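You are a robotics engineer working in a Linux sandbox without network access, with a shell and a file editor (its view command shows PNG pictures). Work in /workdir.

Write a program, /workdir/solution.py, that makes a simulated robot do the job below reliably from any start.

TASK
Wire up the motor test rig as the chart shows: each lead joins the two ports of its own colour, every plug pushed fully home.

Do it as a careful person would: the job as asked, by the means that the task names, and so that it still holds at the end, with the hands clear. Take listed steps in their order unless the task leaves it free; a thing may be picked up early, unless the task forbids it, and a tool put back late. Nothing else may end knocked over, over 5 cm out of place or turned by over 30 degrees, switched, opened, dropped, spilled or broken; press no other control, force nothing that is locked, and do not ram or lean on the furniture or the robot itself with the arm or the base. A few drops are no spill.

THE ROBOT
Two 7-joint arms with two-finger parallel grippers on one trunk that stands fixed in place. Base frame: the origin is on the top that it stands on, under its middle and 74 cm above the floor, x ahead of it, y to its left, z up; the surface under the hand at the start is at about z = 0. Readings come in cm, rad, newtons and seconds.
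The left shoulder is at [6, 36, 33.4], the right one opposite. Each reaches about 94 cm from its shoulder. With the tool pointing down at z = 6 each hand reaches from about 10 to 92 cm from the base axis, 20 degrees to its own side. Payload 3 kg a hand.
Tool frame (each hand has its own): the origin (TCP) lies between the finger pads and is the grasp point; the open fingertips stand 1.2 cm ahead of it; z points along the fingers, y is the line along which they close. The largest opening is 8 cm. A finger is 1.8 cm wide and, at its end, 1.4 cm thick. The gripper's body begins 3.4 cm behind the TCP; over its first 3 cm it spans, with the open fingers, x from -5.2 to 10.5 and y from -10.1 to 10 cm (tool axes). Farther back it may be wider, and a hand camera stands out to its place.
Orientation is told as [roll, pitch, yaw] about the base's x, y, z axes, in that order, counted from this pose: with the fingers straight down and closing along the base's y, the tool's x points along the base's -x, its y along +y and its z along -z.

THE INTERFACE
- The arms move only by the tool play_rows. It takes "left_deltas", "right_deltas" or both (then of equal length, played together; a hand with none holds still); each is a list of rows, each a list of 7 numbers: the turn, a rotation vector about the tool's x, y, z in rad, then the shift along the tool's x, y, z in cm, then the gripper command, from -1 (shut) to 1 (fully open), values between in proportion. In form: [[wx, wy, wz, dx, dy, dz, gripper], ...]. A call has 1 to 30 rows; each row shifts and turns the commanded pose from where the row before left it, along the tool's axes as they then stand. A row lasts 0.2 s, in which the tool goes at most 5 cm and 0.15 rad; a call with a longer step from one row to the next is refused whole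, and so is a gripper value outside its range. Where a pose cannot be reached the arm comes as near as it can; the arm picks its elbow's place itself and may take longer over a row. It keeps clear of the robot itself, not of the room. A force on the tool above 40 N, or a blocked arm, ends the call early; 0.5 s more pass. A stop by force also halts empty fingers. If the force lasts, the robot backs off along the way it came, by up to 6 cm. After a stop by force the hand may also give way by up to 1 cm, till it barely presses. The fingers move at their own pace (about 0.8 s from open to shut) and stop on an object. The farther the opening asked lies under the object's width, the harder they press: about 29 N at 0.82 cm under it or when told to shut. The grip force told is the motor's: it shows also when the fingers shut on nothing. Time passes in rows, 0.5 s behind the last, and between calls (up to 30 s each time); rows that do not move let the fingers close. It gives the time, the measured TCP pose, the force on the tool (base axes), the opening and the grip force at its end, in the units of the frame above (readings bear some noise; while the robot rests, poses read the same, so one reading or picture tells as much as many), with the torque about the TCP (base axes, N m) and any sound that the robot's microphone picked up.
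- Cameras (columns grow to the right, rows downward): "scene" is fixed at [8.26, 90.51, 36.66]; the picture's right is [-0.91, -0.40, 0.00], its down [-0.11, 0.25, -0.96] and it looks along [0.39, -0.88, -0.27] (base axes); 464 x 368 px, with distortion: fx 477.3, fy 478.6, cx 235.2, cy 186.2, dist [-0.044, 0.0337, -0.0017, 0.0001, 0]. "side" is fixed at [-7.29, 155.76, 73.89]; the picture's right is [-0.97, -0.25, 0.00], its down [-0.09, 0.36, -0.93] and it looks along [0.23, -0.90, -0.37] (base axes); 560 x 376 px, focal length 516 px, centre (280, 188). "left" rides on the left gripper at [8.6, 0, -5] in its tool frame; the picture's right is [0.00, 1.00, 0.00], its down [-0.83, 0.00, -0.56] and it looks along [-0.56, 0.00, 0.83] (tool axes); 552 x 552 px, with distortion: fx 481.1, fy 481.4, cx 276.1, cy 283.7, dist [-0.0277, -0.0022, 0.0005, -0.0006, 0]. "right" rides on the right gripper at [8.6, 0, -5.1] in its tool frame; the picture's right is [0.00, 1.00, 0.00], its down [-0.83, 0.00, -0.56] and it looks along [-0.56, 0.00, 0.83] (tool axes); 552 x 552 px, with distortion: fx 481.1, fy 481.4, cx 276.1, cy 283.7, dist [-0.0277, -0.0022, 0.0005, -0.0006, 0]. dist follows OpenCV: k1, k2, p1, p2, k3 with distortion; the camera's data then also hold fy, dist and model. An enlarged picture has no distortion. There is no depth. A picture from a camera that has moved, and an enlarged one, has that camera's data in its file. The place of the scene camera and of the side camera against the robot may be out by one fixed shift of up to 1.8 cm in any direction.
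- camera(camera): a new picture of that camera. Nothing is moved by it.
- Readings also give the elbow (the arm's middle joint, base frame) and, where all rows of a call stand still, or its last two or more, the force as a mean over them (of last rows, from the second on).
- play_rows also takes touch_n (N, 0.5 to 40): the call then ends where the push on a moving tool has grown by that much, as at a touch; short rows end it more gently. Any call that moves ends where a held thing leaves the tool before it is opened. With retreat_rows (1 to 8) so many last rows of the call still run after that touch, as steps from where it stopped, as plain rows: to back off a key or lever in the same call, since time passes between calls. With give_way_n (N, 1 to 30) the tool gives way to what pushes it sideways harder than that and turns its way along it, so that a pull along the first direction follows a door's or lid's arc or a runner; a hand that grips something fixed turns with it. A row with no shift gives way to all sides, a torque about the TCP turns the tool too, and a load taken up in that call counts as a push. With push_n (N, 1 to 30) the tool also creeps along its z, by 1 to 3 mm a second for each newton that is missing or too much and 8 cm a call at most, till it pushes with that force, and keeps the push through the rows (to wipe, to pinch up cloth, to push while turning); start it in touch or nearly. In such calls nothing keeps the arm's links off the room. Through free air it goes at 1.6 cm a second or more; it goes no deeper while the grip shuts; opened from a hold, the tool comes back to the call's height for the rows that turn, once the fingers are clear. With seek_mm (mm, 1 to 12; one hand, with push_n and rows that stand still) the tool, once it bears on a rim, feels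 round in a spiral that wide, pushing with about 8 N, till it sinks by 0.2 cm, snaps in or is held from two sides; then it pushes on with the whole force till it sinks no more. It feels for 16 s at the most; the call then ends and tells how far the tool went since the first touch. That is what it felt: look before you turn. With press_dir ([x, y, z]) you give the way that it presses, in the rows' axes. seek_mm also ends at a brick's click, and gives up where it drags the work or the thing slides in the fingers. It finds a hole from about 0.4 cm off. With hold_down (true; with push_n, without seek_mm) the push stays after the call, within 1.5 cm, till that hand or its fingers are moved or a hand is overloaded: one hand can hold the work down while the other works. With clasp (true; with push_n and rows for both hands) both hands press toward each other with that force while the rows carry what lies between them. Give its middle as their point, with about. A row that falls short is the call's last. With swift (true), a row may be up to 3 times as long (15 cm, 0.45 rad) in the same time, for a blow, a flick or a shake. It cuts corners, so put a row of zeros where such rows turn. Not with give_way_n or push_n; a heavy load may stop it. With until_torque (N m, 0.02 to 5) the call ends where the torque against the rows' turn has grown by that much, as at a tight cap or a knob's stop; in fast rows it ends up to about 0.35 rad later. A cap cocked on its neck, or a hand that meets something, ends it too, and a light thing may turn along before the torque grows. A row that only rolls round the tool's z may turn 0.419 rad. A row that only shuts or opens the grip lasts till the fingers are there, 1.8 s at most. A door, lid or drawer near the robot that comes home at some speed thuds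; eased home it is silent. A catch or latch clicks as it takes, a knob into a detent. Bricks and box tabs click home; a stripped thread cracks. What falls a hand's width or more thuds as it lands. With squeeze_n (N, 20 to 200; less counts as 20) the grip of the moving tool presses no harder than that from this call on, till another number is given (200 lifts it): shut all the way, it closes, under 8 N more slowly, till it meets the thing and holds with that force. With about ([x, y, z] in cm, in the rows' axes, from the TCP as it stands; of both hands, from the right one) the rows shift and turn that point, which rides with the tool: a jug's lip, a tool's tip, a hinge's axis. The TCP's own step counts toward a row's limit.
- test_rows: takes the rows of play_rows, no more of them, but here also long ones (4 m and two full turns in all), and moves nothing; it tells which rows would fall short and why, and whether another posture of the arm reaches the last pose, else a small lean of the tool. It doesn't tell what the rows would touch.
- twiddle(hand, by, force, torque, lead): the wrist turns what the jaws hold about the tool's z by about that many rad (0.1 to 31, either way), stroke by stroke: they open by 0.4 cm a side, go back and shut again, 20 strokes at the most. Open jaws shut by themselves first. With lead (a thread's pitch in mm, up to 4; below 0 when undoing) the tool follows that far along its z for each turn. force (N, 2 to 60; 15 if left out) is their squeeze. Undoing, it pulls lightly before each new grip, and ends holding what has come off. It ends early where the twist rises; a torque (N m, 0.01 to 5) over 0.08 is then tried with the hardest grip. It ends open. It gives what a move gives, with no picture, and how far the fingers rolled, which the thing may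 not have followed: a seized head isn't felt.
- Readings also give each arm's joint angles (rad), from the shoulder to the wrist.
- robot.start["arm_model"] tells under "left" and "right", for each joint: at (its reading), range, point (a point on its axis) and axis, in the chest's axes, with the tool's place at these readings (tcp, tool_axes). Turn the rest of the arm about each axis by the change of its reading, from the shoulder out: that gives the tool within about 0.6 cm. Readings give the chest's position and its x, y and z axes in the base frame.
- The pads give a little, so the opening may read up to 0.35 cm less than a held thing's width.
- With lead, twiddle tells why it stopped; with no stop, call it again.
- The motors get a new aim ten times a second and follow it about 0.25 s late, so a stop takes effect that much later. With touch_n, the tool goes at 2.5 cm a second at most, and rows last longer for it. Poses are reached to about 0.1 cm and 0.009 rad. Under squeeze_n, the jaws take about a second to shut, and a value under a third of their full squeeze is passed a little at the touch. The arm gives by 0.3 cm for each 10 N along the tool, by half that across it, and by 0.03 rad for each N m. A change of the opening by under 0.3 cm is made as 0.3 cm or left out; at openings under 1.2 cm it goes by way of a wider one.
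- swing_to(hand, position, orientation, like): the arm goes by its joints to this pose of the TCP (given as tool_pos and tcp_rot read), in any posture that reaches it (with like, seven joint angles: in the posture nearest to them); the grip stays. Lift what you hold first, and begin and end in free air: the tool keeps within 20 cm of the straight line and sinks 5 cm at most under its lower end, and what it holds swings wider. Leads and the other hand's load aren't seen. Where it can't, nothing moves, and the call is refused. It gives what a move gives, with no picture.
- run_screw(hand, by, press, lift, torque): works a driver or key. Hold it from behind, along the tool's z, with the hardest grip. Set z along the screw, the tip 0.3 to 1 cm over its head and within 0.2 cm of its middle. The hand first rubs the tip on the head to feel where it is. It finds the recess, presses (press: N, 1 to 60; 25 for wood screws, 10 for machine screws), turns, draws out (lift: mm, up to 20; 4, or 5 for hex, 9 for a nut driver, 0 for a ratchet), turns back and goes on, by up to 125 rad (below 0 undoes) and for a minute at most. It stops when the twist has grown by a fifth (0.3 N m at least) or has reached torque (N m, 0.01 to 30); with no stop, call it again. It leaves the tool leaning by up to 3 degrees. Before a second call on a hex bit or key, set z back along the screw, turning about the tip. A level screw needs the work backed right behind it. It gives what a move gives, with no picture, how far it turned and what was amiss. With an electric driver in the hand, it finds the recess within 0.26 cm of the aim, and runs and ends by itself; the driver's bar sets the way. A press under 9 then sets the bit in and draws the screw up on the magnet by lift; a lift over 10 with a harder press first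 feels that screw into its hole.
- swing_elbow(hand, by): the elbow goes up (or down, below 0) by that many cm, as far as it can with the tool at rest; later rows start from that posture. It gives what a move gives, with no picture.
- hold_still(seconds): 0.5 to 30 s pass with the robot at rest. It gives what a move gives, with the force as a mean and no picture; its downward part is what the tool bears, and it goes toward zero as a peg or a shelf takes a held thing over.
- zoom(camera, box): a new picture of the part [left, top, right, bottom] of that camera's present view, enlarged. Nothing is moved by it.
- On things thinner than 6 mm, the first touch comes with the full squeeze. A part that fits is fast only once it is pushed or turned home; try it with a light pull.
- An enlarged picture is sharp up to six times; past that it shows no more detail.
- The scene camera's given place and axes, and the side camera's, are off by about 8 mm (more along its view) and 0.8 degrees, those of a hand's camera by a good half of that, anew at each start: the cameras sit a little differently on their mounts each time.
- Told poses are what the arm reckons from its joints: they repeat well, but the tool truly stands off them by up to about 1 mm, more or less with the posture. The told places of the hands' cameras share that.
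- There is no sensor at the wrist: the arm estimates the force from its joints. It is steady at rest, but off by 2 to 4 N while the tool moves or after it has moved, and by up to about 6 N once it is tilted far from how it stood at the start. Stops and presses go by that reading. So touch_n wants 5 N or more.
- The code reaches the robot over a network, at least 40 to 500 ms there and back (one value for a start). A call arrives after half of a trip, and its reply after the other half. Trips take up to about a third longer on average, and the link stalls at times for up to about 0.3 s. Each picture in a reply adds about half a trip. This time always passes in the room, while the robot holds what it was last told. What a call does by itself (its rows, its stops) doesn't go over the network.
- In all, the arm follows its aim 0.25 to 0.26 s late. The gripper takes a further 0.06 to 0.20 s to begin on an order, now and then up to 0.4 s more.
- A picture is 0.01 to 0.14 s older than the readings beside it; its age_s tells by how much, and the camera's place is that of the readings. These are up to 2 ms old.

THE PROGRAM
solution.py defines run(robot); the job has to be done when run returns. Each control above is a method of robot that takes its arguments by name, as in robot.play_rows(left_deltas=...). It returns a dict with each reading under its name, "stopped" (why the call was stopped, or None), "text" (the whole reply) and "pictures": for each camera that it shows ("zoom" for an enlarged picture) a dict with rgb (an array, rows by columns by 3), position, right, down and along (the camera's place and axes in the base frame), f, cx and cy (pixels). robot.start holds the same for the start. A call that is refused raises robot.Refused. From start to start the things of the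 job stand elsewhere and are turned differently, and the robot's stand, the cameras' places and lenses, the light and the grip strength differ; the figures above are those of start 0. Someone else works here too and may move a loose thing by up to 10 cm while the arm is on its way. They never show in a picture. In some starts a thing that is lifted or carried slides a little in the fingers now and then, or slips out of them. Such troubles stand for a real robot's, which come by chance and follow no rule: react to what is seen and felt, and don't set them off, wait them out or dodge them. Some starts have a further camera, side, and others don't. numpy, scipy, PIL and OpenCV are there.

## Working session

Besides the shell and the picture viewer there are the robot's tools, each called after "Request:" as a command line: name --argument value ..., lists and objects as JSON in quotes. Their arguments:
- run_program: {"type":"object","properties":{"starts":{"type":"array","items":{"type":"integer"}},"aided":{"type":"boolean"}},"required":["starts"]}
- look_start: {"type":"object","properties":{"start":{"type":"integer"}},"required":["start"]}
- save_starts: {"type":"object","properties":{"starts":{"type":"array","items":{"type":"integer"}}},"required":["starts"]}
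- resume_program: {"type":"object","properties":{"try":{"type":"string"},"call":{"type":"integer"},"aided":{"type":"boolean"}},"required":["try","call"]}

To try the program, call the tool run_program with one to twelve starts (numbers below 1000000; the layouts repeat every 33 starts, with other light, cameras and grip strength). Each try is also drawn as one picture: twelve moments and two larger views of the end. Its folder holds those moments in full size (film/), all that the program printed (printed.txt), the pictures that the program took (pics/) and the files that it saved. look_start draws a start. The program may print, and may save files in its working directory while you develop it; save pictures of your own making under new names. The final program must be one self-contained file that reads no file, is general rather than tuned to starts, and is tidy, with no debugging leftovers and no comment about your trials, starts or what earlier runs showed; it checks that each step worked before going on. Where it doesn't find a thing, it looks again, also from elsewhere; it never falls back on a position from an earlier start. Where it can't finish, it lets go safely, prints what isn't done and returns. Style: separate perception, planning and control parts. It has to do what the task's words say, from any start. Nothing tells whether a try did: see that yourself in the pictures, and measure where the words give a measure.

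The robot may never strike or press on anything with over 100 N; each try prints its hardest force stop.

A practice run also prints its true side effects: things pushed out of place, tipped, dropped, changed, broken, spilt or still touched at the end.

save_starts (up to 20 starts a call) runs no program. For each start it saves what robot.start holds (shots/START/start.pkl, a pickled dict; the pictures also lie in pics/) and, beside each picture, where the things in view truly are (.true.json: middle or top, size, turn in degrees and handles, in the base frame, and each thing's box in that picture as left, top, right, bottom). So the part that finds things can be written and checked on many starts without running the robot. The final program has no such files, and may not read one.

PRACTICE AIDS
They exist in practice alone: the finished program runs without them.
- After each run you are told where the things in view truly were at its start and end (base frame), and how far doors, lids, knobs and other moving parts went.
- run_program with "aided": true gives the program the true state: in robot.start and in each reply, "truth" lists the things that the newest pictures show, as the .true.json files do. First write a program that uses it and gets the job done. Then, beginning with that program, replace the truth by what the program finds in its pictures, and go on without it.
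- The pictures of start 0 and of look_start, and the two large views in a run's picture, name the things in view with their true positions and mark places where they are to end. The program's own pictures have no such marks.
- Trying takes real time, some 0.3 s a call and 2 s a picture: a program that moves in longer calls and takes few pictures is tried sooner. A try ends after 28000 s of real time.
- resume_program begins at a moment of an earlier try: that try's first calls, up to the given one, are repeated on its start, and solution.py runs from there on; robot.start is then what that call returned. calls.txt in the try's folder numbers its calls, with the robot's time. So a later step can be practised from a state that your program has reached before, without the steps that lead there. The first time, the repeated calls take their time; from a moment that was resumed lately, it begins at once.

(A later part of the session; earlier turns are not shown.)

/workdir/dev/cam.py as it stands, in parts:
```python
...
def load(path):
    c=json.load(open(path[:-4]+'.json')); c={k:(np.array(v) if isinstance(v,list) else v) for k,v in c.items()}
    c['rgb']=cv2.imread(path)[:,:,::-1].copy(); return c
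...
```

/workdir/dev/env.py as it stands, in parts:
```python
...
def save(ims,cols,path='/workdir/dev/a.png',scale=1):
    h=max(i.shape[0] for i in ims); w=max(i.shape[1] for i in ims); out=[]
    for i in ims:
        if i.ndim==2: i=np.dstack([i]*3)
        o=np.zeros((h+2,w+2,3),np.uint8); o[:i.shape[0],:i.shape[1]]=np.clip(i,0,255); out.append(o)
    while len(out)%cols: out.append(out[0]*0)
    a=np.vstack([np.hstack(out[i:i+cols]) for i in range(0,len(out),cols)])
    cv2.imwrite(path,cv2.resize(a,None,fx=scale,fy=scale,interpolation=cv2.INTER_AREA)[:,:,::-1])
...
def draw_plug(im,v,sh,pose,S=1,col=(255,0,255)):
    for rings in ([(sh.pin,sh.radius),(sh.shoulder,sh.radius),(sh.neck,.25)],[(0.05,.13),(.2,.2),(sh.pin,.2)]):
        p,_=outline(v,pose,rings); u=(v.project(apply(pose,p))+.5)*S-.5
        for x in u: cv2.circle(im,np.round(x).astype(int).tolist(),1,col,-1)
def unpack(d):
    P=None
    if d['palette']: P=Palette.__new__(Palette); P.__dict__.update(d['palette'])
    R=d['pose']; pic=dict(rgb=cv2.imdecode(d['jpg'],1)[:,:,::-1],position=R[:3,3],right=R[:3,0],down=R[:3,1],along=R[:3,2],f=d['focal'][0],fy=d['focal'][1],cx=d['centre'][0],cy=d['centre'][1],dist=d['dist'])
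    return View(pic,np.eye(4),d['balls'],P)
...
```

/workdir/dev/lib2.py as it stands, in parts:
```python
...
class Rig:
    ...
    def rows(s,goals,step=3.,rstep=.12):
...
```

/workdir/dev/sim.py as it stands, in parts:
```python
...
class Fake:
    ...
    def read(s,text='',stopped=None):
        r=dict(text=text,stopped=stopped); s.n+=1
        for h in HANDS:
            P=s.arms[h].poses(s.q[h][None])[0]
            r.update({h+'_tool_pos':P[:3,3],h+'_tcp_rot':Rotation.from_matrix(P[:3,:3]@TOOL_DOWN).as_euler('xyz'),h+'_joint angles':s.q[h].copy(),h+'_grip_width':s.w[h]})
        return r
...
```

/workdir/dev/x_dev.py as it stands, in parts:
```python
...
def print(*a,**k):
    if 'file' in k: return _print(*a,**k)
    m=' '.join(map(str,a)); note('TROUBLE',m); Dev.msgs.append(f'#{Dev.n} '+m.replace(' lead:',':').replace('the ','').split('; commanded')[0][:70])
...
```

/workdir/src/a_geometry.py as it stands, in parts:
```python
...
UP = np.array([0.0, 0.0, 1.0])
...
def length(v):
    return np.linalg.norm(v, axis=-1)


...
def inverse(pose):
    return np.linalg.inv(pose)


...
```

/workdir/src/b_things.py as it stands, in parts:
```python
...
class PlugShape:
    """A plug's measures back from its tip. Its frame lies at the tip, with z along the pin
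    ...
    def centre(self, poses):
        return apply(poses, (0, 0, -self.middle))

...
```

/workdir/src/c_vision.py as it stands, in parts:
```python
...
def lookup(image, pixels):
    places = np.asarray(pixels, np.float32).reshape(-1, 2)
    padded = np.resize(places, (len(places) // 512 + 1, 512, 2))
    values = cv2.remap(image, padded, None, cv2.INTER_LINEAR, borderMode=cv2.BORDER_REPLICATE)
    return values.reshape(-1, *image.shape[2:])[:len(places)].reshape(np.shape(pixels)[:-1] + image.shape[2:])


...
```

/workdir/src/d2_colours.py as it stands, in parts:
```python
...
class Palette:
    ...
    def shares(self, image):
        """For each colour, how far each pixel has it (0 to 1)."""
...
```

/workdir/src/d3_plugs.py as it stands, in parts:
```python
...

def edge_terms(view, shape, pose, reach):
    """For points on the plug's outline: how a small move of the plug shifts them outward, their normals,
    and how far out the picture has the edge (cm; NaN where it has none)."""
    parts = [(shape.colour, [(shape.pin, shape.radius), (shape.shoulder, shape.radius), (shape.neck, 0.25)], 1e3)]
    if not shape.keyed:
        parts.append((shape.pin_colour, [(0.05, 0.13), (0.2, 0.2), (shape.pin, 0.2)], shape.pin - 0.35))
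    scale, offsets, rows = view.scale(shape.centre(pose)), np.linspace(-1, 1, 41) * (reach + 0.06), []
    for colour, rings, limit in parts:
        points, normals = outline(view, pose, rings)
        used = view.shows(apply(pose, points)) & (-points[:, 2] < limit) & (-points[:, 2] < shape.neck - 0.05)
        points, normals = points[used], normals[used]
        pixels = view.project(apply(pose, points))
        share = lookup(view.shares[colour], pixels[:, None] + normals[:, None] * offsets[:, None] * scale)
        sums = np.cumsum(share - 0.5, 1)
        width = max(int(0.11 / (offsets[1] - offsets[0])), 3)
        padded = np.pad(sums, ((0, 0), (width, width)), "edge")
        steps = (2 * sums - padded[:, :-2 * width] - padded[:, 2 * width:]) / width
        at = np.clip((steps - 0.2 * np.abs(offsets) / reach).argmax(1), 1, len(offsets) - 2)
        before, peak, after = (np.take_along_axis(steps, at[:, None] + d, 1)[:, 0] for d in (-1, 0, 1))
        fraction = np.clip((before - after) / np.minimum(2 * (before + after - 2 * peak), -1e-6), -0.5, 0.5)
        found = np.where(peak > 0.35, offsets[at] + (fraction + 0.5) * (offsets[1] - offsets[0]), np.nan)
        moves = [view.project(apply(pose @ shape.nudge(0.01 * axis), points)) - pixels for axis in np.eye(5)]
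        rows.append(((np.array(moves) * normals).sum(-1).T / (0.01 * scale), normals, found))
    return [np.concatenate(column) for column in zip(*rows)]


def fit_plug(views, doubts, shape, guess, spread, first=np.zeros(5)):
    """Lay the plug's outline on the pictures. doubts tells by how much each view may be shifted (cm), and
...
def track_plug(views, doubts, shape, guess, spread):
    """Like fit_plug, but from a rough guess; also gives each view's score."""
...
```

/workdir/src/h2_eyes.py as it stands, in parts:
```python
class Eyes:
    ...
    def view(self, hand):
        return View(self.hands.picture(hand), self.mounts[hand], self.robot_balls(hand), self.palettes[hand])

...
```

View /workdir/start0/pics/000_scene.png

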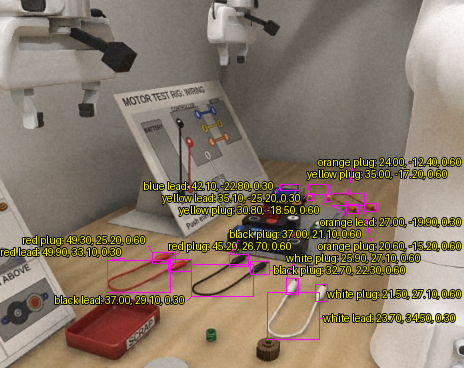

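```bash
cd /workdir && ls dev runs | head -120 && cat dev/b.sh dev/x_dev.py dev/x_t1.py dev/l.sh dev/build.py dev/env.py dev/f.py
```

```text
dev:
a.png
aft.py
b.png
b.sh
ba0.pkl
ba0.py
bak
base.py
build.py
c0.txt
c1.txt
cache
cache.py
cal.pkl
calres.pkl
cam.py
col.pkl
env.py
f.py
g.py
kin.py
kin0.py
l.sh
last.sh
lib1.py
lib2.py
m.py
m0.png
m1.png
m2.png
maps.py
mont.py
n.py
p.py
routes0.pkl
routes1.pkl
sim.py
sims.sh
t1.py
t10.py
t11.py
t12.py
t13.py
t14.py
t15.py
t16.py
t17.py
t18.py
t19.py
t2.py
t20.py
t21.py
t22.py
t23.py
t24.py
t3.py
t4.py
t5.py
t6.py
t7.py
t8.py
t9.py
truths.py
x_dev.py
x_e1.py
x_e2.py
x_e3.py
x_e4.py
x_pop.py
x_survey.py
x_t1.py
x_t2.py
x_t3.py

runs:
002_start1
004_start0
005_start0
006_start0
007_start0
008_start0
009_start0
010_start0
011_start0
012_start0
013_start0
014_start0
015_start0
016_start0
017_start0
018_start0
019_start0
020_start0
023_start0
023_start1
023_start10
023_start2
023_start3
023_start4
023_start5
023_start6
023_start7
023_start8
023_start9
024_start11
024_start12
024_start13
024_start14
024_start15
024_start16
024_start17
024_start18
024_start19
024_start20
024_start21
025_start22
025_start23
025_start24
025_start25
#!/bin/bash
cd /workdir; python3 dev/build.py dev/x_dev.py dev/${1:-x_t1}.py; python3 -c "import ast;ast.parse(open('solution.py').read())"
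import pickle,time,traceback,functools
np.set_printoptions(precision=2,suppress=True,linewidth=200)
class Dev:
    F=None; n=0; robot=None; fits=[]; job=None; truth=None; depth=0
def note(*a): print(*a,file=Dev.F); Dev.F.flush()
class Spy:
    def __init__(s,r): s.r=r; s.start=r.start; s.Refused=r.Refused
    def __getattr__(s,name):
        def f(**k):
            Dev.n+=1
            try: r=getattr(s.r,name)(**k)
            except s.Refused as e: note(f'   #{Dev.n} {name} REFUSED',str(e)[:300]); raise
            if 'truth' in r and r['truth']: Dev.truth=r['truth']
            if 'stopped' in r and 'left_tool_pos' in r:
                h=k.get('hand') or ('left' if 'left_deltas' in k else 'right')
                extra=[l for l in r['text'].splitlines() if l.startswith('heard') or 'short' in l or 'slid' in l]
                o={a:b for a,b in k.items() if a not in('hand','left_deltas','right_deltas','position','orientation','like','press_dir')}
                note(f'   #{Dev.n} t{r["t"]:.0f} {name[:4]} {h[0]}',np.array(r[h+'_tool_pos']),np.round(np.array(r[h+'_tcp_rot'])/DEG).astype(int),'w',r[h+'_grip_width'],'F',np.array(r[h+'_ft_force']).round(0),o or '',(r['stopped'] or '').split('; the commanded')[0].split('hand): ')[-1],' '.join(extra)[:300])
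            else: note(f'   #{Dev.n} {name}',k)
            return r
        return f
def brief(a):
    if isinstance(a,PlugShape): return a.colour
    if isinstance(a,Errand): return f'{a.shape.colour}>{a.port}'
    if isinstance(a,Load): return f'curl{a.curl}'
    if isinstance(a,(str,int,np.integer)): return str(a)
    return '.'
def trace(cls,name):
    f=getattr(cls,name)
    @functools.wraps(f)
    def g(self,*a,**k):
        note(f'> {name}',*map(brief,a),'cpu',round(time.process_time()))
        return f(self,*a,**k)
    setattr(cls,name,g)
def pack(v):
    ok,b=cv2.imencode('.jpg',v.image.astype(np.uint8)[:,:,::-1],[cv2.IMWRITE_JPEG_QUALITY,97,cv2.IMWRITE_JPEG_SAMPLING_FACTOR,cv2.IMWRITE_JPEG_SAMPLING_FACTOR_444])
    return dict(jpg=b,pose=v.pose,focal=v.focal,centre=v.centre,dist=v.dist,**v.dev)
_vi=View.__init__
def _vinit(s,picture,mount=np.eye(4),balls=((),()),palette=None,*a,**k):
    _vi(s,picture,mount,balls,palette,*a,**k); s.dev=dict(balls=balls,palette=palette and dict(vars(palette)),n=Dev.n,truth=Dev.truth,tools=Dev.job and {h:(Dev.job.hands.pose(h),Dev.job.hands.width(h)) for h in HANDS})
View.__init__=_vinit
_fit=fit_plug
def fit_plug(views,doubts,shape,guess,spread,*a,**k):
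    r=_fit(views,doubts,shape,guess,spread,*a,**k); pose=r[0]
    d=inverse(guess)@pose; c=apply(pose,(0,0,-shape.end/2))
    T=[t for t in (Dev.truth or []) if t['name']==shape.colour+' plug']
    t=min(T,key=lambda t:length(c-t['centre'])) if T else None
    note('   fit',len(Dev.fits),shape.colour,c,'slope',round(np.arcsin(pose[2,2])/DEG),'moved',shape.centre(d)+shape.middle*UP,d[:2,2],'fits',np.array(r[1]),'| err',t and c-t['centre'],t and t['tilt'])
    Dev.fits.append(dict(views=[pack(v) for v in views],doubts=doubts,colour=shape.colour,guess=guess,spread=spread,pose=pose,fits=r[1],caller=[f.name for f in traceback.extract_stack()[-6:-1]]))
    return r
for _n in [n for n in vars(Job) if n not in('__init__','go','go_to_any','rest','look_at','wired','errand','grasp','hover','take_up','let_go','ROUNDS','ATTEMPTS') and not n.startswith('__') and callable(getattr(Job,n)) and not isinstance(vars(Job)[n],staticmethod)]: trace(Job,_n)
def dev_run(robot,body):
    Dev.F=open('log.txt','w')
    try:
        Dev.job=Job(Spy(robot)); body(Dev.job)
    except Exception as e:
        traceback.print_exc(file=Dev.F); print('EXC',str(e)[:100])
    pickle.dump((Dev.job.rigs,[pack(v) for v in getattr(Dev.job,'port_views',[])],dict(Dev.job.room.seated)),open('ports.pkl','wb'))
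    pickle.dump(Dev.fits,open('fits.pkl','wb')); Dev.F.close()

_print=print; Dev.msgs=[]
def print(*a,**k):
    if 'file' in k: return _print(*a,**k)
    m=' '.join(map(str,a)); note('TROUBLE',m); Dev.msgs.append(f'#{Dev.n} '+m.replace(' lead:',':').replace('the ','').split('; commanded')[0][:70])
_br=with_blade_roll
def with_blade_roll(view,shape,plug,least):
    if shape.keyed:
        r=np.arange(-90,90,3); o=blade_overlaps(view,shape,plug,r*DEG); note('   blade',r[o.argmax()],o.max().round(2),least)
    return _br(view,shape,plug,least)
def run(robot):
    def body(job):
        job.ROUNDS=1; job.ATTEMPTS=4; job.wire_up()
    dev_run(robot,body)
    _print(len(Dev.job.room.seated),'cpu',round(time.process_time()),' / '.join(Dev.msgs)[:900])
#!/bin/bash
# l.sh start [from-pattern] [n]
d=$(ls -dt /workdir/runs/*_start$1/ | head -1); echo $d; sed -n "/${2:-> connect}/,\$p" $d/log.txt | grep -v -e '^  File' -e '^    [ ~^a-zA-Z]' | cut -c1-${4:-200} | head -${3:-80}
import sys,glob
parts=sorted(glob.glob('/workdir/src/*.py'))+sys.argv[1:]
open('/workdir/solution.py','w').write('\n\n\n'.join(open(p).read().strip('\n') for p in parts)+'\n')
import sys,glob,pickle,json,time
for _p in sorted(glob.glob('/workdir/src/*.py')): exec(compile(open(_p).read(),_p,'exec'))
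np.set_printoptions(precision=2,suppress=True,linewidth=170)
def start(k): return pickle.load(open(f'/workdir/shots/{k}/start.pkl','rb'))
def loadpic(path):
    c=json.load(open(path[:-4]+'.json')); c['rgb']=cv2.imread(path)[:,:,::-1].copy(); return c
def survey(k):
    return pickle.load(open(sorted(glob.glob(f'/workdir/runs/*_start{k}/survey.pkl'))[-1],'rb'))
def save(ims,cols,path='/workdir/dev/a.png',scale=1):
    h=max(i.shape[0] for i in ims); w=max(i.shape[1] for i in ims); out=[]
    for i in ims:
        if i.ndim==2: i=np.dstack([i]*3)
        o=np.zeros((h+2,w+2,3),np.uint8); o[:i.shape[0],:i.shape[1]]=np.clip(i,0,255); out.append(o)
    while len(out)%cols: out.append(out[0]*0)
    a=np.vstack([np.hstack(out[i:i+cols]) for i in range(0,len(out),cols)])
    cv2.imwrite(path,cv2.resize(a,None,fx=scale,fy=scale,interpolation=cv2.INTER_AREA)[:,:,::-1])
def own_balls(tool,opening):
    b=finger_balls(opening); return apply(tool,b[:,:3]),b[:,3]+0.15
CAL=pickle.load(open('/workdir/dev/cal.pkl','rb'))
def views_of(k,tags=('over',)):
    L=survey(k); P={h:Palette(View(p,CAL[k][h][0],own_balls(T,8)),CAL[k][h][1]) for t,h,p,_,T in L if t=='mid'}
    return [View(p,CAL[k][h][0],own_balls(T,8),P[h]) for t,h,p,_,T in L if t in tags]
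def true_plugs(k):
    T={}
    for l in survey(k):
        for t in l[3]:
            if t['name'].endswith('plug'): T[(t['name'],tuple(t['centre']))]=t
    return list(T.values())

def room_of(k,V=None):
    room=Room(); room.rig=CAL[k]['left'][1]; F=Floor()
    for v in (V or views_of(k))[::-1]: F.take_in(v,room)
    room.chart=find_chart(F); return room,F
def draw_plug(im,v,sh,pose,S=1,col=(255,0,255)):
    for rings in ([(sh.pin,sh.radius),(sh.shoulder,sh.radius),(sh.neck,.25)],[(0.05,.13),(.2,.2),(sh.pin,.2)]):
        p,_=outline(v,pose,rings); u=(v.project(apply(pose,p))+.5)*S-.5
        for x in u: cv2.circle(im,np.round(x).astype(int).tolist(),1,col,-1)
def unpack(d):
    P=None
    if d['palette']: P=Palette.__new__(Palette); P.__dict__.update(d['palette'])
    R=d['pose']; pic=dict(rgb=cv2.imdecode(d['jpg'],1)[:,:,::-1],position=R[:3,3],right=R[:3,0],down=R[:3,1],along=R[:3,2],f=d['focal'][0],fy=d['focal'][1],cx=d['centre'][0],cy=d['centre'][1],dist=d['dist'])
    return View(pic,np.eye(4),d['balls'],P)
def rundir(x=None):
    import os
    L=sorted(glob.glob(f'/workdir/runs/*_start{x}' if x is not None and '_' not in str(x) else f'/workdir/runs/{x or "*"}'),key=os.path.getmtime); return L[-1]
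def fits_of(x=None): return pickle.load(open(rundir(x)+'/fits.pkl','rb'))
exec(open('/workdir/dev/env.py').read())
# usage: f.py start[:i,j,..] ...   [-s shows shares]
ims=[]; A=[a for a in sys.argv[1:] if a[0]!='-']
for a in A:
    x,_,idx=a.partition(':'); F=fits_of(x)
    for i in ([int(j) for j in idx.split(',')] if idx else range(len(F))):
        f=F[i]; sh=PlugShape(f['colour'])
        for d in f['views'][:None if '-a' in sys.argv else 1]:
            v=unpack(d); im=np.clip(v.image*1.2,0,255); im[v.depth<v.local(f['pose'][:3,3])[2]]*=0.8
            draw_plug(im,v,sh,f['guess'],1,(0,255,0)); draw_plug(im,v,sh,f['pose']); cv2.putText(im,f'{x}:{i}',(5,25),0,.8,(255,255,255),2); ims.append(im)
            if '-s' in sys.argv: ims.append(np.dstack([v.shares[sh.colour],v.shares[sh.pin_colour],v.shares['table']*.4])*255)
save(ims,min(len(ims),4),scale=.62 if len(ims)>2 else 1)
```

```bash
cd /workdir && cat dev/sim.py dev/sims.sh dev/x_e4.py dev/x_e3.py dev/p.py dev/n.py
```

```text
exec(open('/workdir/dev/env.py').read())
import io,contextlib,traceback,collections
class Fake:
    class Refused(Exception): pass
    def __init__(s,k):
        s.start=start(k); s.arms={h:Arm(s.start,h) for h in HANDS}; s.q={h:np.array(s.start[h+'_joint angles']) for h in HANDS}; s.w={h:8. for h in HANDS}; s.n=0
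    def read(s,text='',stopped=None):
        r=dict(text=text,stopped=stopped); s.n+=1
        for h in HANDS:
            P=s.arms[h].poses(s.q[h][None])[0]
            r.update({h+'_tool_pos':P[:3,3],h+'_tcp_rot':Rotation.from_matrix(P[:3,:3]@TOOL_DOWN).as_euler('xyz'),h+'_joint angles':s.q[h].copy(),h+'_grip_width':s.w[h]})
        return r
    def swing_to(s,hand,like,**k): s.q[hand]=np.array(like); return s.read()
    def play_rows(s,**k):
        h='left' if 'left_deltas' in k else 'right'; A=s.arms[h]; P=A.poses(s.q[h][None])[0]
        for r in k[h+'_deltas']:
            P=P@make_pose(r[3:6],Rotation.from_rotvec(r[:3]).as_matrix()); s.q[h]=np.clip(A.follow(s.q[h][None],P)[0][0],A.low,A.high); s.w[h]=max((r[6]+1)*4,1.05)
        return s.read('heard: snap' if 'seek_mm' in k else '')
class SimJob(Job):
    def __init__(s,k,seed=0):
        s.k=k; s.rng=np.random.default_rng(seed*100+k); Job.__init__(s,Fake(k)); s.eyes.close_view=lambda *a:None
        C=pickle.load(open(f'/workdir/dev/cache/{k}.pkl','rb')); s.room.rig=C['rig']; s.room.chart=C['chart']; s.rigs={h:C['rig'] for h in HANDS}
        s.floor.seen=C['seen']; s.floor.shares=C['shares']; s.true=C['sighted']
        for c in('black','white'): s.floor.shares[c]*=s.room.rig_distance(s.floor.points)>0.6
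        outward=np.argsort(-length(PORT_PLACES-(0,3,0))); s.ports={c:[p for p in outward if PORTS[p][0]==c] for c in COLOURS}
        s.spots={c:PlugShape(c).centre(s.true[c][0][1]) for c in COLOURS}; s.log=[]
    def study_rig(s):
        for h in HANDS: s.hands.robot.q[h]=s.planner.rests[h]
        s.hands.reading=s.hands.robot.read()
    def survey(s): pass
    def check_ports(s): s.hands.pops=0
    def look_for(s,e):
        spot=s.spots[e.shape.colour]; hand='left' if spot[1]>0 else 'right'; s.rest(other(hand)); s.hands.fingers(hand,8)
        if not s.look_at(hand,spot*(1,1,0),34): print('no look',spot)
        return hand,s.true[e.shape.colour]
    def measure_hold(s,*a): pass
    def scatter(s,shape,port,ang):
        foot=s.room.port(port)*(1,1,0)
        for _ in range(50):
            a=ang+s.rng.uniform(-35,35)*DEG; r=np.clip(s.rng.normal(11.5,2),6,16); m=foot+r*flat(a); sl=s.rng.uniform(0,33)*DEG*(s.rng.random()<.5)
            m[2]=s.room.floor_height(m)+.55+2.2*np.sin(sl); p=lying_poses(m,[a+s.rng.normal(0,.5)],shape,sl*SL)[0]@turn('z',s.rng.uniform(0,np.pi)*shape.keyed)
            if s.room.distance(shape.points(p,0.3,2,4)).min()>0.1: break
        s.true[shape.colour]=[(1,p)]; s.spots[shape.colour]=m
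    def lay_down(s,hand,e,ways):
        w=Job.lay_down(s,hand,e,ways)
        if w is not None:
            d=s.spots[e.shape.colour]-s.room.port(e.port); ang=np.arctan2(d[1],d[0]); s.log.append((e.shape.colour,round(ang/DEG)%360)); s.scatter(e.shape,e.port,ang)
        return w
    def set_down(s,hand):
        load=s.loads.get(hand); Job.set_down(s,hand)
        if load:
            c=load.shape.colour; m=s.spots[c]*(1,1,0); print('  set down',c,m[:2].round())
            if load.anchor is None:
                a=s.rng.uniform(0,6.3); s.true[c]=[(1,lying_poses(m+d*flat(a+1.57)+.55*UP,[a],load.shape)[0]) for d in(-2,2)]
            else:
                d=m-load.anchor; s.scatter(load.shape,[p for p in s.ports[c] if p in s.room.seated][0],np.arctan2(d[1],d[0]))
SL=1 if lying_poses(np.zeros(3),[0.],PlugShape('red'),.3)[0][2,2]<0 else -1
fit_plug=track_plug=lambda v,d,sh,g,*a:(g,[1,1])
locate_resting_plug=lambda v,sh,g,room:(g,[1,1])
with_blade_roll=lambda v,sh,p,l:p
def simulate(k,seed=0):
    t=time.process_time(); j=SimJob(k,seed); o=io.StringIO(); j.ROUNDS=1
    with contextlib.redirect_stdout(o):
        try: j.wire_up()
        except Exception: traceback.print_exc(file=o)
    return j,o.getvalue().splitlines(),time.process_time()-t
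if __name__=='__main__' and sys.argv[0].endswith('sim.py'):
    for a in sys.argv[1:]:
        k,_,seed=a.partition(':'); j,L,t=simulate(int(k),int(seed or 0))
        print(a,len(j.room.seated),f'{t:.0f}s',' '.join(f'{c[:2]}{b}' for c,b in j.log),'|',' / '.join(l.replace(' lead','').replace('no plug can be taken where it lies','NG').replace('the hands cannot meet','MEET') for l in L),flush=True)
#!/bin/bash
cd /workdir; export OMP_NUM_THREADS=1 OPENBLAS_NUM_THREADS=1
printf '%s\n' "$@" | xargs -P2 -n1 python3 dev/sim.py 2>&1 | sed -e 's/there is no way to the/NW/g; s/arm found no way back/NB/g; s/   set down/ sd/g; s/hand did not get there/NT/g; s/the //g' | cut -c1-420 | sort -n
def body(job):
    job.study_rig(); job.survey(); k=int(abs(job.hands.robot.start['left_tool_pos'][0])*100)%2
    colour,port,bear=[('black',11,170),('orange',2,190)][k]; out=flat(bear*DEG); ims=[]
    e=job.errand(colour); shape=e.shape
    giver=job.pick_up(e); job.hand_over(giver,e); hand=other(giver); res=[]
    for rel in (0,180,90,135,45,225,180,0,270,315):
      try:
        load=job.loads[hand]; job.room.rig=job.rigs[hand]
        ways=job.planner.insertions(hand,e,load.hold,ROLLS,job.hands.joints(hand))
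        ang=lambda v:np.arctan2(v[1],v[0])/DEG
        off=lambda w:(ang(w.pose[:3,:3]@load.curl)-bear-rel+180)%360-180
        way=None
        for w in sorted(ways,key=lambda w:abs(off(w)))[:6]:
            e2=e._replace(layings=np.where(BEARINGS@out>.999,0,np.inf))
            way=job.lay_down(hand,e2,[w])
            if way: break
        job.push_home(hand,seated_pose(job.room.rig,port,shape)@turn('z',way.roll))
        cb=way.pose[:3,:3]@load.curl
        job.room.seated[port]=unit(cb*(1,1,0)); del job.loads[hand]; job.let_go(hand)
        job.look_at(hand,job.room.port(port)*(1,1,0)+7*out,34); job.hands.fingers(hand,8); Dev.truth=None
        v=job.eyes.view(hand); P=job.room.port(port)
        G=P*(1,1,0)+apply(turn('z',bear*DEG),grid((-8,-14),(20,14),.085,0.5)); im=np.ascontiguousarray(v.sample(G)[::-1,::-1])
        T=[t for t in Dev.truth if t['name']==colour+' plug' and length((t['centre']-P)[:2])>1]
        s=f'rel{rel+off(way):.0f} x{(ang(way.pose[:3,0])-bear+180)%360-180:.0f}'
        if T: d=T[0]['centre']-P; s+=f" r{length(d[:2]):.0f} b{(ang(d)-bear+180)%360-180:.0f} z{T[0]['centre'][2]} t{T[0]['tilt']}"
        cv2.putText(im,s,(3,16),0,.5,(255,255,255),1); ims.append(im); res.append(s)
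        cv2.imwrite('exp.png',np.vstack([np.hstack((ims+[0*im]*10)[i:i+5]) for i in (0,5)])[:,:,::-1])
        hand,_=job.unplug(shape,port)
      except Exception as x: res.append('X '+str(x)[:50]); traceback.print_exc(file=Dev.F); break
    _print(colour,' | '.join(res))
def run(robot): dev_run(robot,body)
class Film:
    def __init__(s,robot,H,h,at):
        s.r,s.H,s.h,s.ims=robot,H,h,[]
        v=View(robot.camera(camera='scene')['pictures']['scene']); s.c=v.project(np.array(at,float))
    def shot(s,tag,own=True):
        c=s.c; b=[int(c[0]-45),int(c[1]-50),int(c[0]+45),int(c[1]+40)]
        L=[s.r.zoom(camera='scene',box=b)['pictures']['zoom']['rgb']]
        if own: L.append(s.r.zoom(camera=s.h,box=[116,190,436,510])['pictures']['zoom']['rgb'])
        im=np.vstack([cv2.resize(i,(340,340),interpolation=cv2.INTER_AREA) for i in L]); cv2.putText(im,str(tag),(4,20),0,.7,(255,255,0),2); s.ims.append(im)
    def save(s,cols=4):
        L=s.ims+[0*s.ims[0]]*(-len(s.ims)%cols)
        cv2.imwrite('exp.png',np.vstack([np.hstack(L[i:i+cols]) for i in range(0,len(L),cols)])[:,:,::-1])
def run(robot):
    H=Hands(robot); h='right'; H.opening[h]=0
    F=Film(robot,H,h,(37,-3,6)); T=H.pose(h); T[:3,3]=(37.77,-5.64,7.0)
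    def to(*d,step=1): H.play(h,straight(H.pose(h),shifted(T,d),step))
    F.shot('hover'); to(3.5,0,4); to(3.5,0,0); F.shot('beside'); to(0,0,0,step=.5); F.shot('in')
    H.stand(h,2,push_n=30,seek_mm=4,press_dir=(-T[2,:3]).tolist()); print(H.pose(h)[:3,3],H.heard('snap')); F.shot('pushed')
    if H.heard('snap'):
        S=H.pose(h); A=make_pose((0,0,0))
        for a in (45,90,-60):
            s=H.play(h,straight(H.pose(h),S@turn('z',a*DEG),1,.15)); r=H.reading
            print(a,s,r[h+'_moment'],r[h+'_ft_force'],H.heard('pop')); F.shot(a)
    F.save()
exec(open('/workdir/dev/env.py').read())
ims=[]
idx=[int(i) for i in sys.argv[1].split(',')]
for x in sys.argv[2:]:
    rigs,V,seated=pickle.load(open(rundir(x)+'/ports.pkl','rb'))
    for i in idx:
        v=unpack(V[i-9]); im=np.clip(v.image*1.2,0,255); cv2.putText(im,f'{x}:{i}',(5,25),0,.8,(255,255,255),2); ims.append(im)
save(ims,min(len(ims),4),scale=.62)
exec(open('/workdir/dev/env.py').read())
# n.py PATTERN starts: the last plain picture before each log line that matches
import re,os
ims=[]
for x in sys.argv[2:]:
    d=rundir(x); P=sorted(glob.glob(d+'/pics/*.png')); n=0; last=None; k=len([p for p in P if os.path.basename(p).startswith('000_')])-1
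    for l in open(d+'/log.txt'):
        m=re.match(r'\s+#(\d+) (camera|zoom)',l)
        if m:
            k+=1
            if m[2]=='camera': last=(k,m[1])
        if re.search(sys.argv[1],l) and last:
            im=cv2.imread(P[last[0]])[:,:,::-1].copy(); cv2.putText(im,f'{x} #{last[1]} '+l.split()[1],(5,25),0,.8,(255,255,255),2); ims.append(im); last=None
save(ims[:12],4,scale=.62)
```

```bash
cd /workdir && ls runs | tail -22 | tr '\n' ' '; cat dev/g.py; for s in 0 1 2 3; do echo "== $s"; grep -E "^> (measure_hold|hand_over|pick_up|push_home|choose_pick) .*|fit [0-9]+ white|blade" runs/036_start$s/log.txt | grep -E "white|blade" | grep -v "^>" | cut -c1-170 | head -24; done
```

```text
031_start1 031_start2 032_start0 032_start1 032_start2 032_start3 032_start4 032_start8 033_start1 034_start1 035_start8 036_start0 036_start1 036_start2 036_start3 037_start1 038_start1 039_start1 040_start1 041_start3 042_start0 042_start2 exec(open('/workdir/dev/env.py').read())
# usage: g.py start:i,j ... raw views of fits, no overlay
ims=[]
for a in sys.argv[1:]:
    x,_,idx=a.partition(':'); F=fits_of(x)
    for i in [int(j) for j in idx.split(',')]:
        v=unpack(F[i]['views'][0]); im=np.clip(v.image*1.2,0,255); cv2.putText(im,f'{x}:{i}',(5,25),0,.8,(255,255,255),2); ims.append(im)
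save(ims,min(len(ims),4),scale=.62 if len(ims)>2 else 1)
== 0
   fit 49 white [25.78 27.09  0.6 ] slope 0 moved [-0.   -0.01  0.1 ] [-0.   -0.02] fits [0.88] | err None None
   blade 12 0.64 0
   fit 50 white [25.66 27.22  1.05] slope 17 moved [ 0.44  0.12 -0.14] [0.29 0.03] fits [0.54 0.88] | err None None
   fit 51 white [25.66 27.44  0.65] slope 0 moved [ 0.05  0.01 -0.22] [-0.01 -0.03] fits [0.51 0.88] | err None None
   blade 27 0.47 0
   fit 52 white [32.72 24.91 27.34] slope 12 moved [ 0.43 -0.    0.04] [ 0.56 -0.01] fits [0.23] | err None None
   fit 53 white [32.48 25.31 28.69] slope 0 moved [ 1.71  0.29 -0.53] [0.38 0.01] fits [0.37] | err None None
   blade -18 0.38 0.7
   fit 54 white [27.34  3.23  7.65] slope -89 moved [ 0.41 -0.04 -0.29] [-0.02 -0.  ] fits [0.28] | err None None
   blade 12 0.19 0.7
   fit 55 white [27.17  3.4   7.12] slope -88 moved [ 0.37 -0.05 -0.23] [-0.01 -0.  ] fits [0.48] | err None None
   blade -30 0.26 0.7
   fit 56 white [27.16  2.6   7.09] slope -88 moved [ 0.28 -0.06 -0.46] [-0.03  0.  ] fits [0.71] | err None None
   blade -48 0.39 0.7
   fit 57 white [ 38.14 -41.57   0.6 ] slope 0 moved [-0.   -0.27  0.2 ] [0.   0.15] fits [0.36] | err [ -0.96 -81.37 -25.7 ] 10
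   blade -90 0.18 0
   fit 58 white [ 38.6  -41.59   0.17] slope -18 moved [-0.42 -0.11  0.45] [-0.31  0.08] fits [0.9  0.29] | err [ -0.5  -81.39 -26.13] 10
   fit 59 white [ 38.53 -41.57   0.57] slope 1 moved [-0.03  0.01 -0.07] [ 0.01 -0.02] fits [0.89 0.36] | err [ -0.57 -81.37 -25.73] 10
== 1
   fit 47 white [14.87 11.64  0.6 ] slope 0 moved [-0.   -0.02  0.15] [-0. -0.] fits [0.86] | err None None
   blade 9 0.73 0
   fit 48 white [14.77 11.66  0.47] slope -5 moved [-0.13  0.09 -0.05] [-0.09  0.  ] fits [0.9  0.89] | err None None
   fit 49 white [14.75 11.71  0.59] slope -1 moved [-0.01 -0.   -0.05] [-0.02 -0.  ] fits [0.89 0.87] | err None None
   blade -12 0.86 0
   fit 50 white [29.57 29.55 27.56] slope -32 moved [-0.06  0.    0.02] [-0.01  0.02] fits [0.76] | err None None
   fit 51 white [29.5  29.42 27.45] slope -25 moved [-0.19 -0.03 -0.  ] [0.13 0.  ] fits [0.77] | err None None
   blade 6 0.81 0.7
   fit 52 white [26.79  2.94  7.5 ] slope -89 moved [-0.36 -0.06 -0.06] [-0.02 -0.  ] fits [0.27] | err None None
   blade -33 0.8 0.7
   fit 53 white [27.41  2.52  6.62] slope -90 moved [0.44 0.04 0.63] [0. 0.] fits [0.18] | err None None
   blade 0 0.72 0.7
   fit 54 white [28.01  2.35  6.23] slope -86 moved [ 0.04 -0.2   0.16] [0.02 0.  ] fits [0.15] | err None None
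   blade 21 0.85 0.7
   fit 55 white [16.74  4.64  0.6 ] slope 0 moved [-0.    0.01  0.02] [-0.    0.02] fits [0.88] | err None None
   blade 48 0.96 0
   fit 56 white [16.64  4.6   1.11] slope 23 moved [ 0.5  -0.05 -0.1 ] [ 0.39 -0.  ] fits [0.59 0.83] | err None None
   fit 57 white [16.54  4.53  0.63] slope 2 moved [ 0.03 -0.03 -0.12] [0.03 0.  ] fits [0.53 0.87] | err None None
   blade -75 0.84 0
   fit 58 white [17.86  8.58 27.38] slope -35 moved [-0.02  0.01 -0.54] [0.49 0.01] fits [0.27] | err None None
   fit 59 white [16.94  9.56 27.26] slope -35 moved [-1.29 -0.09  0.03] [0.19 0.  ] fits [0.22] | err None None
   blade -3 0.82 0.7
   fit 60 white [20.84 20.13  0.6 ] slope 0 moved [-0.   -0.    0.03] [-0.   -0.01] fits [0.83] | err None None
   blade 9 0.88 0
== 2
   fit 46 white [24.64 26.22  0.6 ] slope 0 moved [-0.   -0.02  0.13] [-0.   -0.02] fits [0.89] | err None None
   blade -3 0.68 0
   fit 47 white [24.64 26.36  1.  ] slope 18 moved [ 0.39  0.04 -0.13] [0.32 0.01] fits [0.57 0.9 ] | err None None
   fit 48 white [24.64 26.4   0.62] slope -1 moved [ 0.02  0.01 -0.05] [-0.01 -0.01] fits [0.54 0.89] | err None None
   blade 18 0.57 0
   fit 49 white [33.9  25.5  25.53] slope -19 moved [-0.03  0.    0.04] [-0.    0.01] fits [0.64] | err None None
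   fit 50 white [34.08 25.37 25.37] slope -18 moved [-0.17 -0.01  0.06] [0.03 0.  ] fits [0.65] | err None None
   blade 6 0.42 0.7
   fit 51 white [26.74  3.43  7.23] slope -89 moved [-0.21 -0.02  0.17] [0.02 0.  ] fits [0.45] | err None None
   blade -45 0.79 0.7
   fit 52 white [28.05  4.31  7.45] slope -87 moved [-0.32 -0.22 -0.24] [-0.04  0.  ] fits [0.27] | err None None
   blade -66 0.13 0.7
   fit 53 white [26.87  2.72  7.16] slope -86 moved [ 0.29  0.45 -0.11] [0.06 0.  ] fits [0.04] | err None None
   blade -63 0.39 0.7
   fit 54 white [ 27.31 -27.24   0.6 ] slope 0 moved [-0.   -0.    0.01] [0.   0.01] fits [0.87] | err [ 6.11 -6.04 -0.  ] 94
   blade 15 0.87 0
   fit 55 white [ 27.36 -27.24   0.53] slope 4 moved [-0.07  0.03 -0.04] [0.06 0.01] fits [0.76 0.88] | err [ 6.16 -6.04 -0.07] 94
   fit 56 white [ 27.33 -27.21   0.59] slope 1 moved [-0.01  0.    0.04] [ 0.02 -0.  ] fits [0.74 0.88] | err [ 6.13 -6.01 -0.01] 94
   blade 6 0.68 0
   fit 57 white [ 28.94 -21.34  27.9 ] slope -31 moved [-0.13  0.01 -0.2 ] [-0.03  0.02] fits [0.52] | err [ 1.84  1.86 14.7 ] 13
   fit 58 white [ 28.85 -21.27  27.8 ] slope -30 moved [-0.13 -0.01  0.14] [0.08 0.  ] fits [0.75] | err [ 1.55  1.53 14.7 ] 13
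   blade 0 0.71 0.7
   fit 59 white [27.19  2.82  6.81] slope -90 moved [-0.38 -0.04  0.04] [-0.01 -0.  ] fits [0.38] | err [11.29 -1.18  6.11] 84
   blade -12 0.35 0.7
== 3
   fit 48 white [24.95 27.    0.6 ] slope 0 moved [-0.   -0.01  0.02] [-0.   -0.02] fits [0.89] | err None None
   blade 3 0.73 0
   fit 49 white [25.05 27.09  0.98] slope 18 moved [ 0.37 -0.06 -0.12] [0.3 0. ] fits [0.55 0.88] | err None None
   fit 50 white [25.06 27.11  0.62] slope 0 moved [ 0.02  0.   -0.03] [-0.01 -0.  ] fits [0.55 0.88] | err None None
   blade 15 0.57 0
   fit 51 white [29.73 25.34 26.95] slope -17 moved [-0.02  0.   -0.06] [0.11 0.  ] fits [0.26] | err None None
   fit 52 white [30.61 25.1  28.06] slope -17 moved [ 0.78 -0.7  -1.01] [ 0.1 -0. ] fits [0.21] | err None None
   blade -9 0.53 0.7
   fit 53 white [ 18.58 -10.4    0.6 ] slope 0 moved [-0.   -0.02 -0.01] [-0.    0.01] fits [0.89] | err None None
   blade 18 0.86 0
   fit 54 white [ 18.57 -10.43   0.53] slope 2 moved [-0.07 -0.03  0.  ] [ 0.04 -0.01] fits [0.7  0.88] | err None None
   fit 55 white [ 18.54 -10.42   0.59] slope 1 moved [-0.01  0.    0.03] [0.01 0.  ] fits [0.65 0.89] | err None None
   blade 18 0.71 0
   fit 56 white [ 25.33 -20.16  25.32] slope -21 moved [-0.12  0.01 -0.13] [-0.08  0.02] fits [0.41] | err None None
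   fit 57 white [ 25.53 -20.01  25.26] slope -19 moved [-0.02  0.14 -0.17] [-0.04  0.  ] fits [0.64] | err None None
   blade 3 0.88 0.7
   fit 58 white [26.61 -5.1   1.1 ] slope 0 moved [-0.    0.04 -0.12] [-0.    0.15] fits [0.67] | err None None
   blade 24 0.91 0
   fit 59 white [26.61 -5.12  0.95] slope 2 moved [-0.15 -0.01 -0.02] [ 0.03 -0.01] fits [0.72 0.68] | err None None
   fit 60 white [26.53 -5.02  1.07] slope 1 moved [-0.03  0.    0.13] [0.01 0.  ] fits [0.68 0.68] | err None None
   blade 27 0.57 0
   fit 61 white [33.57  5.72 10.04] slope -26 moved [-0.09  0.01 -0.21] [ 0.11 -0.  ] fits [0.3] | err None None
   fit 62 white [33.92  5.72 10.03] slope -29 moved [ 0.18  0.17 -0.29] [ 0. -0.] fits [0.29] | err None None
   blade -6 0.22 0.7
```

```bash
cd /workdir && python3 dev/g.py 036_start0:50,52,53,54 036_start1:48,50,51,52 036_start2:47,49,50,51 036_start3:49,51,61,62
```

```text
(no output)
```

View /workdir/dev/a.png

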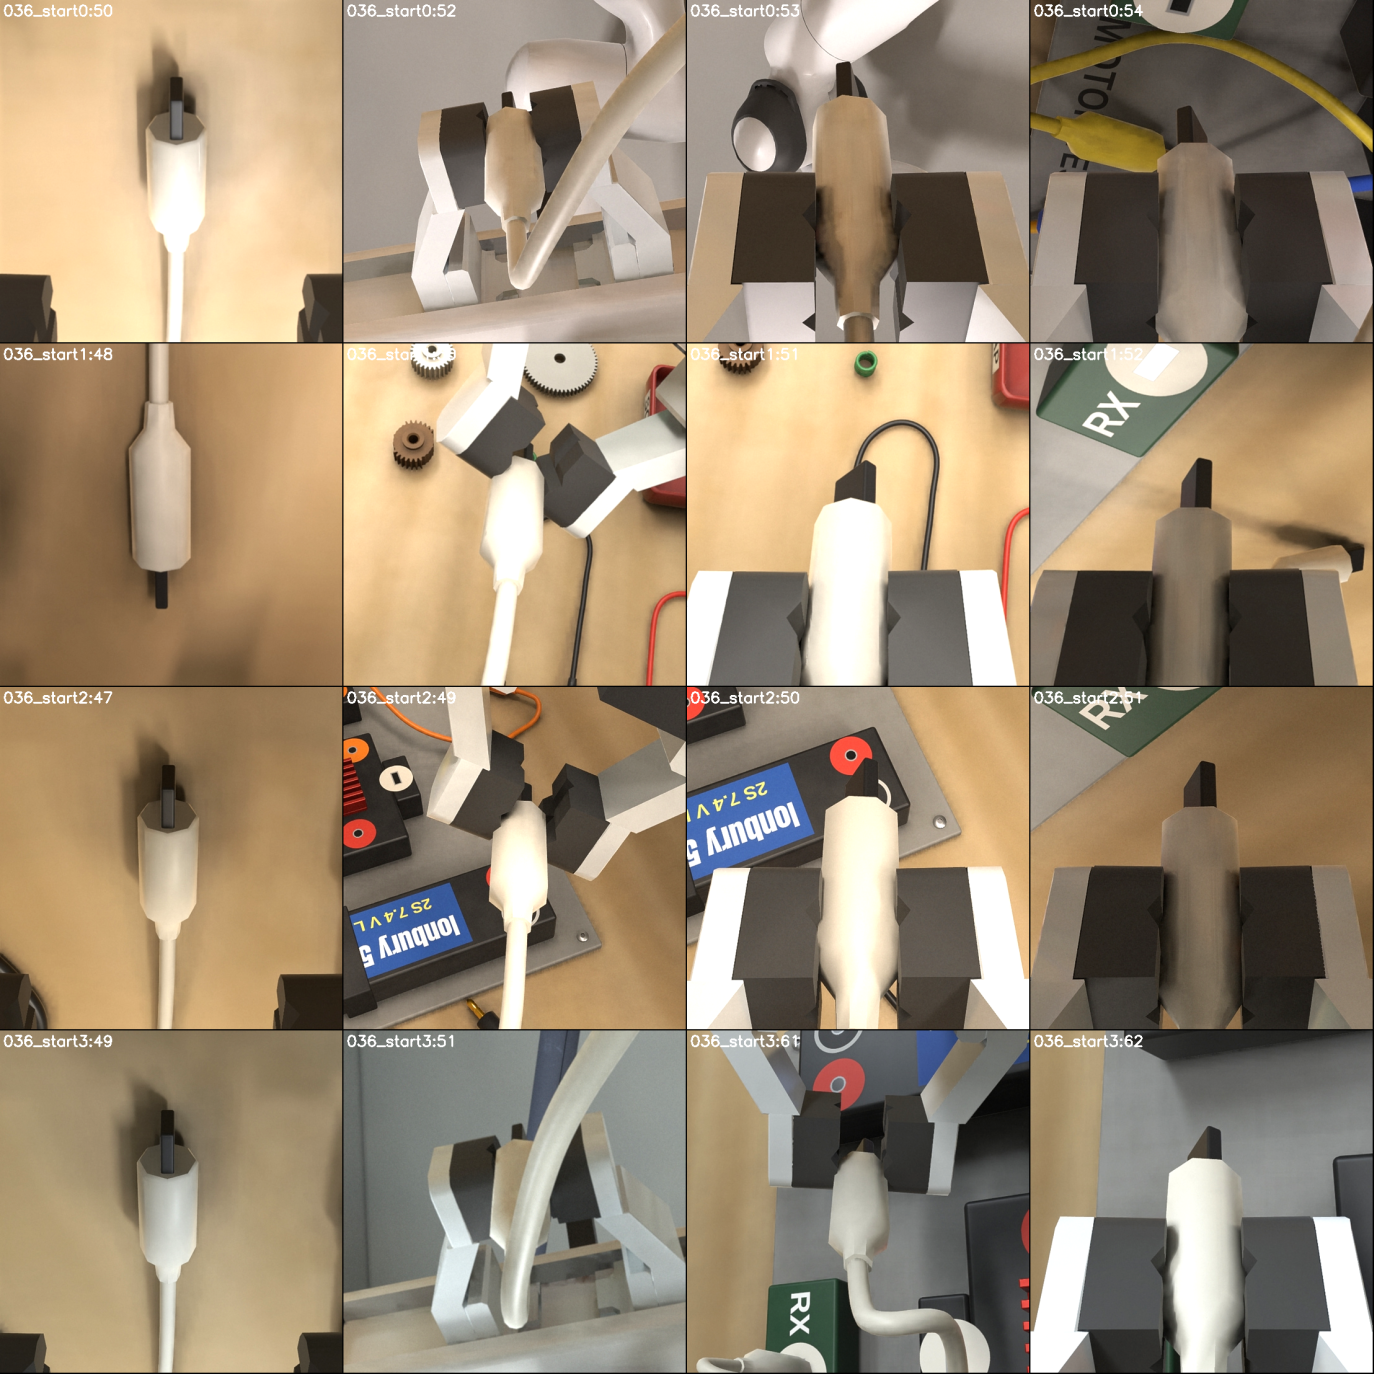

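```bash
cd /workdir && python3 - <<'EOF'
import re
p='src/d3_plugs.py'; s=open(p).read()
old=s[s.index("        share = lookup(view.shares[colour], pixels[:, None]"):s.index("        at = np.clip((steps - 0.2")]
new='''        steps = edge_strengths(view, colour, pixels[:, None] + normals[:, None] * offsets[:, None] * scale,
                               max(int(0.11 / (offsets[1] - offsets[0])), 3))
'''
s=s.replace(old,new)
s=s.replace('''def edge_terms(view''','''def edge_strengths(view, colour, pixels, width):
    """How clearly the colour ends at each of the pixels, which run outward in rows. White takes on
    the tint of its surroundings, so there any change of colour counts."""
    white = colour == "white"
    profiles = np.log(lookup(view.image, pixels) + 8) if white else lookup(view.shares[colour], pixels)[..., None]
    profiles = profiles - (profiles.mean(1, keepdims=True) if white else 0.5)
    sums = np.cumsum(np.pad(profiles, ((0, 0), (width, width), (0, 0)), "edge" if white else "constant"), 1)
    steps = (2 * sums[:, width:-width] - sums[:, :-2 * width] - sums[:, 2 * width:]) / width
    return np.tanh(length(steps) / 0.55) if white else steps[..., 0]


def edge_terms(view''')
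open(p,'w').write(s)
EOF
cat > dev/t25.py <<'EOF'
exec(open('/workdir/dev/env.py').read())
ims=[]; import os
for d in sorted(glob.glob('/workdir/runs/0[34]*/fits.pkl')):
    for i,f in enumerate(pickle.load(open(d,'rb'))):
        c=f['caller']
        if f['colour']=='white' and sys.argv[1] in c and ('measure_hold' in c)==(sys.argv[1]=='measure_hold') and ('push_home' not in c):
            sh=PlugShape('white'); V=[unpack(v) for v in f['views']]
            if sys.argv[1]=='locate_resting_plug':
                if 'track_plug' not in c: continue
                pose,fits=track_plug(V,f['doubts'],sh,f['guess'],f['spread'])
            else: pose,fits=fit_plug(V,f['doubts'],sh,f['guess'],f['spread'])
            D=inverse(f['guess'])@pose
            print(len(ims),d.split('/')[3],i,sh.centre(D)+sh.middle*UP,D[:2,2],np.array(fits),np.array(f['fits']))
            v=V[0]; im=np.clip(v.image*1.2,0,255); draw_plug(im,v,sh,f['guess'],1,(0,255,0)); draw_plug(im,v,sh,pose); cv2.putText(im,str(len(ims)),(5,25),0,.8,(255,0,0),2); ims.append(im)
save(ims[-15:],5,scale=.5)
EOF
python3 dev/t25.py locate_resting_plug; python3 dev/t25.py measure_hold;  python3 dev/t25.py hand_over
```

```text
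0 031_start0 23 [ 0.53  0.08 -0.12] [0.39 0.01] [0.56 0.89] [0.57 0.88]
1 031_start1 21 [ 0.09  0.26 -0.03] [-0.1  0. ] [0.89 0.86] [0.9  0.86]
2 031_start2 19 [ 0.34  0.01 -0.11] [0.4  0.03] [0.62 0.89] [0.59 0.89]
3 031_start2 23 [-0.1  -0.07  0.01] [0.03 0.01] [0.89 0.9 ] [0.87 0.9 ]
4 036_start0 50 [ 0.57  0.07 -0.11] [0.32 0.03] [0.42 0.86] [0.54 0.88]
5 036_start0 58 [ 0.06 -0.03  0.08] [-0.01 -0.02] [0.   0.35] [0.9  0.29]
6 036_start1 48 [-0.41  0.12  0.01] [-0. -0.] [0.9  0.87] [0.9  0.89]
7 036_start1 56 [ 0.04 -0.08  0.05] [-0.05 -0.  ] [0.69 0.87] [0.59 0.83]
8 036_start2 47 [ 0.37 -0.   -0.11] [0.41 0.01] [0.6  0.89] [0.57 0.9 ]
9 036_start2 55 [-0.1   0.03 -0.06] [0.06 0.01] [0.76 0.89] [0.76 0.88]
10 036_start2 62 [ 0.02 -0.13 -0.02] [0.01 0.01] [0.76 0.89] [0.77 0.88]
11 036_start2 67 [ 0.07 -0.03  0.01] [0.01 0.  ] [0.63 0.84] [0.58 0.87]
12 036_start3 49 [-0.02 -0.12 -0.02] [ 0.09 -0.  ] [0.74 0.9 ] [0.55 0.88]
13 036_start3 54 [-0.09 -0.04 -0.03] [ 0.04 -0.  ] [0.77 0.86] [0.7  0.88]
14 036_start3 59 [-0.15 -0.01 -0.  ] [ 0.03 -0.01] [0.72 0.9 ] [0.72 0.68]
0 031_start2 21 [ 0.04 -0.13 -0.19] [0.08 0.  ] [0.41] [0.64]
1 036_start0 53 [-0.09  0.    0.33] [ 0.03 -0.  ] [0.57] [0.37]
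2 036_start1 51 [-0.1  -0.01 -0.01] [-0.02 -0.  ] [0.65] [0.77]
3 036_start1 59 [-0.06 -0.01  0.13] [0.1 0. ] [0.79] [0.22]
4 036_start2 50 [-0.15 -0.05  0.02] [ 0.05 -0.  ] [0.77] [0.65]
5 036_start2 58 [-0.09 -0.03  0.13] [ 0.06 -0.  ] [0.7] [0.75]
6 036_start2 65 [ 0.07 -0.07  0.05] [ 0.03 -0.  ] [0.65] [0.6]
7 036_start3 52 [-0.04  0.11  0.2 ] [-0.05 -0.01] [0.48] [0.21]
8 036_start3 57 [ 0.05  0.08 -0.25] [0.02 0.  ] [0.66] [0.64]
9 036_start3 62 [ 0.03  0.11 -0.25] [0.02 0.  ] [0.58] [0.29]
0 031_start2 20 [-0.08 -0.    0.01] [0.06 0.  ] [0.41] [0.65]
1 036_start0 52 [-0.16 -0.    0.05] [ 0.06 -0.01] [0.75] [0.23]
2 036_start1 50 [-0.04  0.    0.02] [0.03 0.02] [0.74] [0.76]
3 036_start1 58 [0.   0.   0.08] [0.01 0.01] [0.67] [0.27]
4 036_start2 49 [-0.02  0.   -0.01] [0.04 0.  ] [0.77] [0.64]
5 036_start2 57 [-0.03  0.   -0.04] [-0.02 -0.  ] [0.61] [0.52]
6 036_start2 64 [-0.14  0.   -0.05] [-0.03 -0.02] [0.69] [0.5]
7 036_start3 51 [-0.15  0.    0.06] [ 0.07 -0.  ] [0.6] [0.26]
8 036_start3 56 [-0.03  0.   -0.05] [0.01 0.02] [0.49] [0.41]
9 036_start3 61 [-0.    0.   -0.02] [-0.04  0.01] [0.49] [0.3]
```

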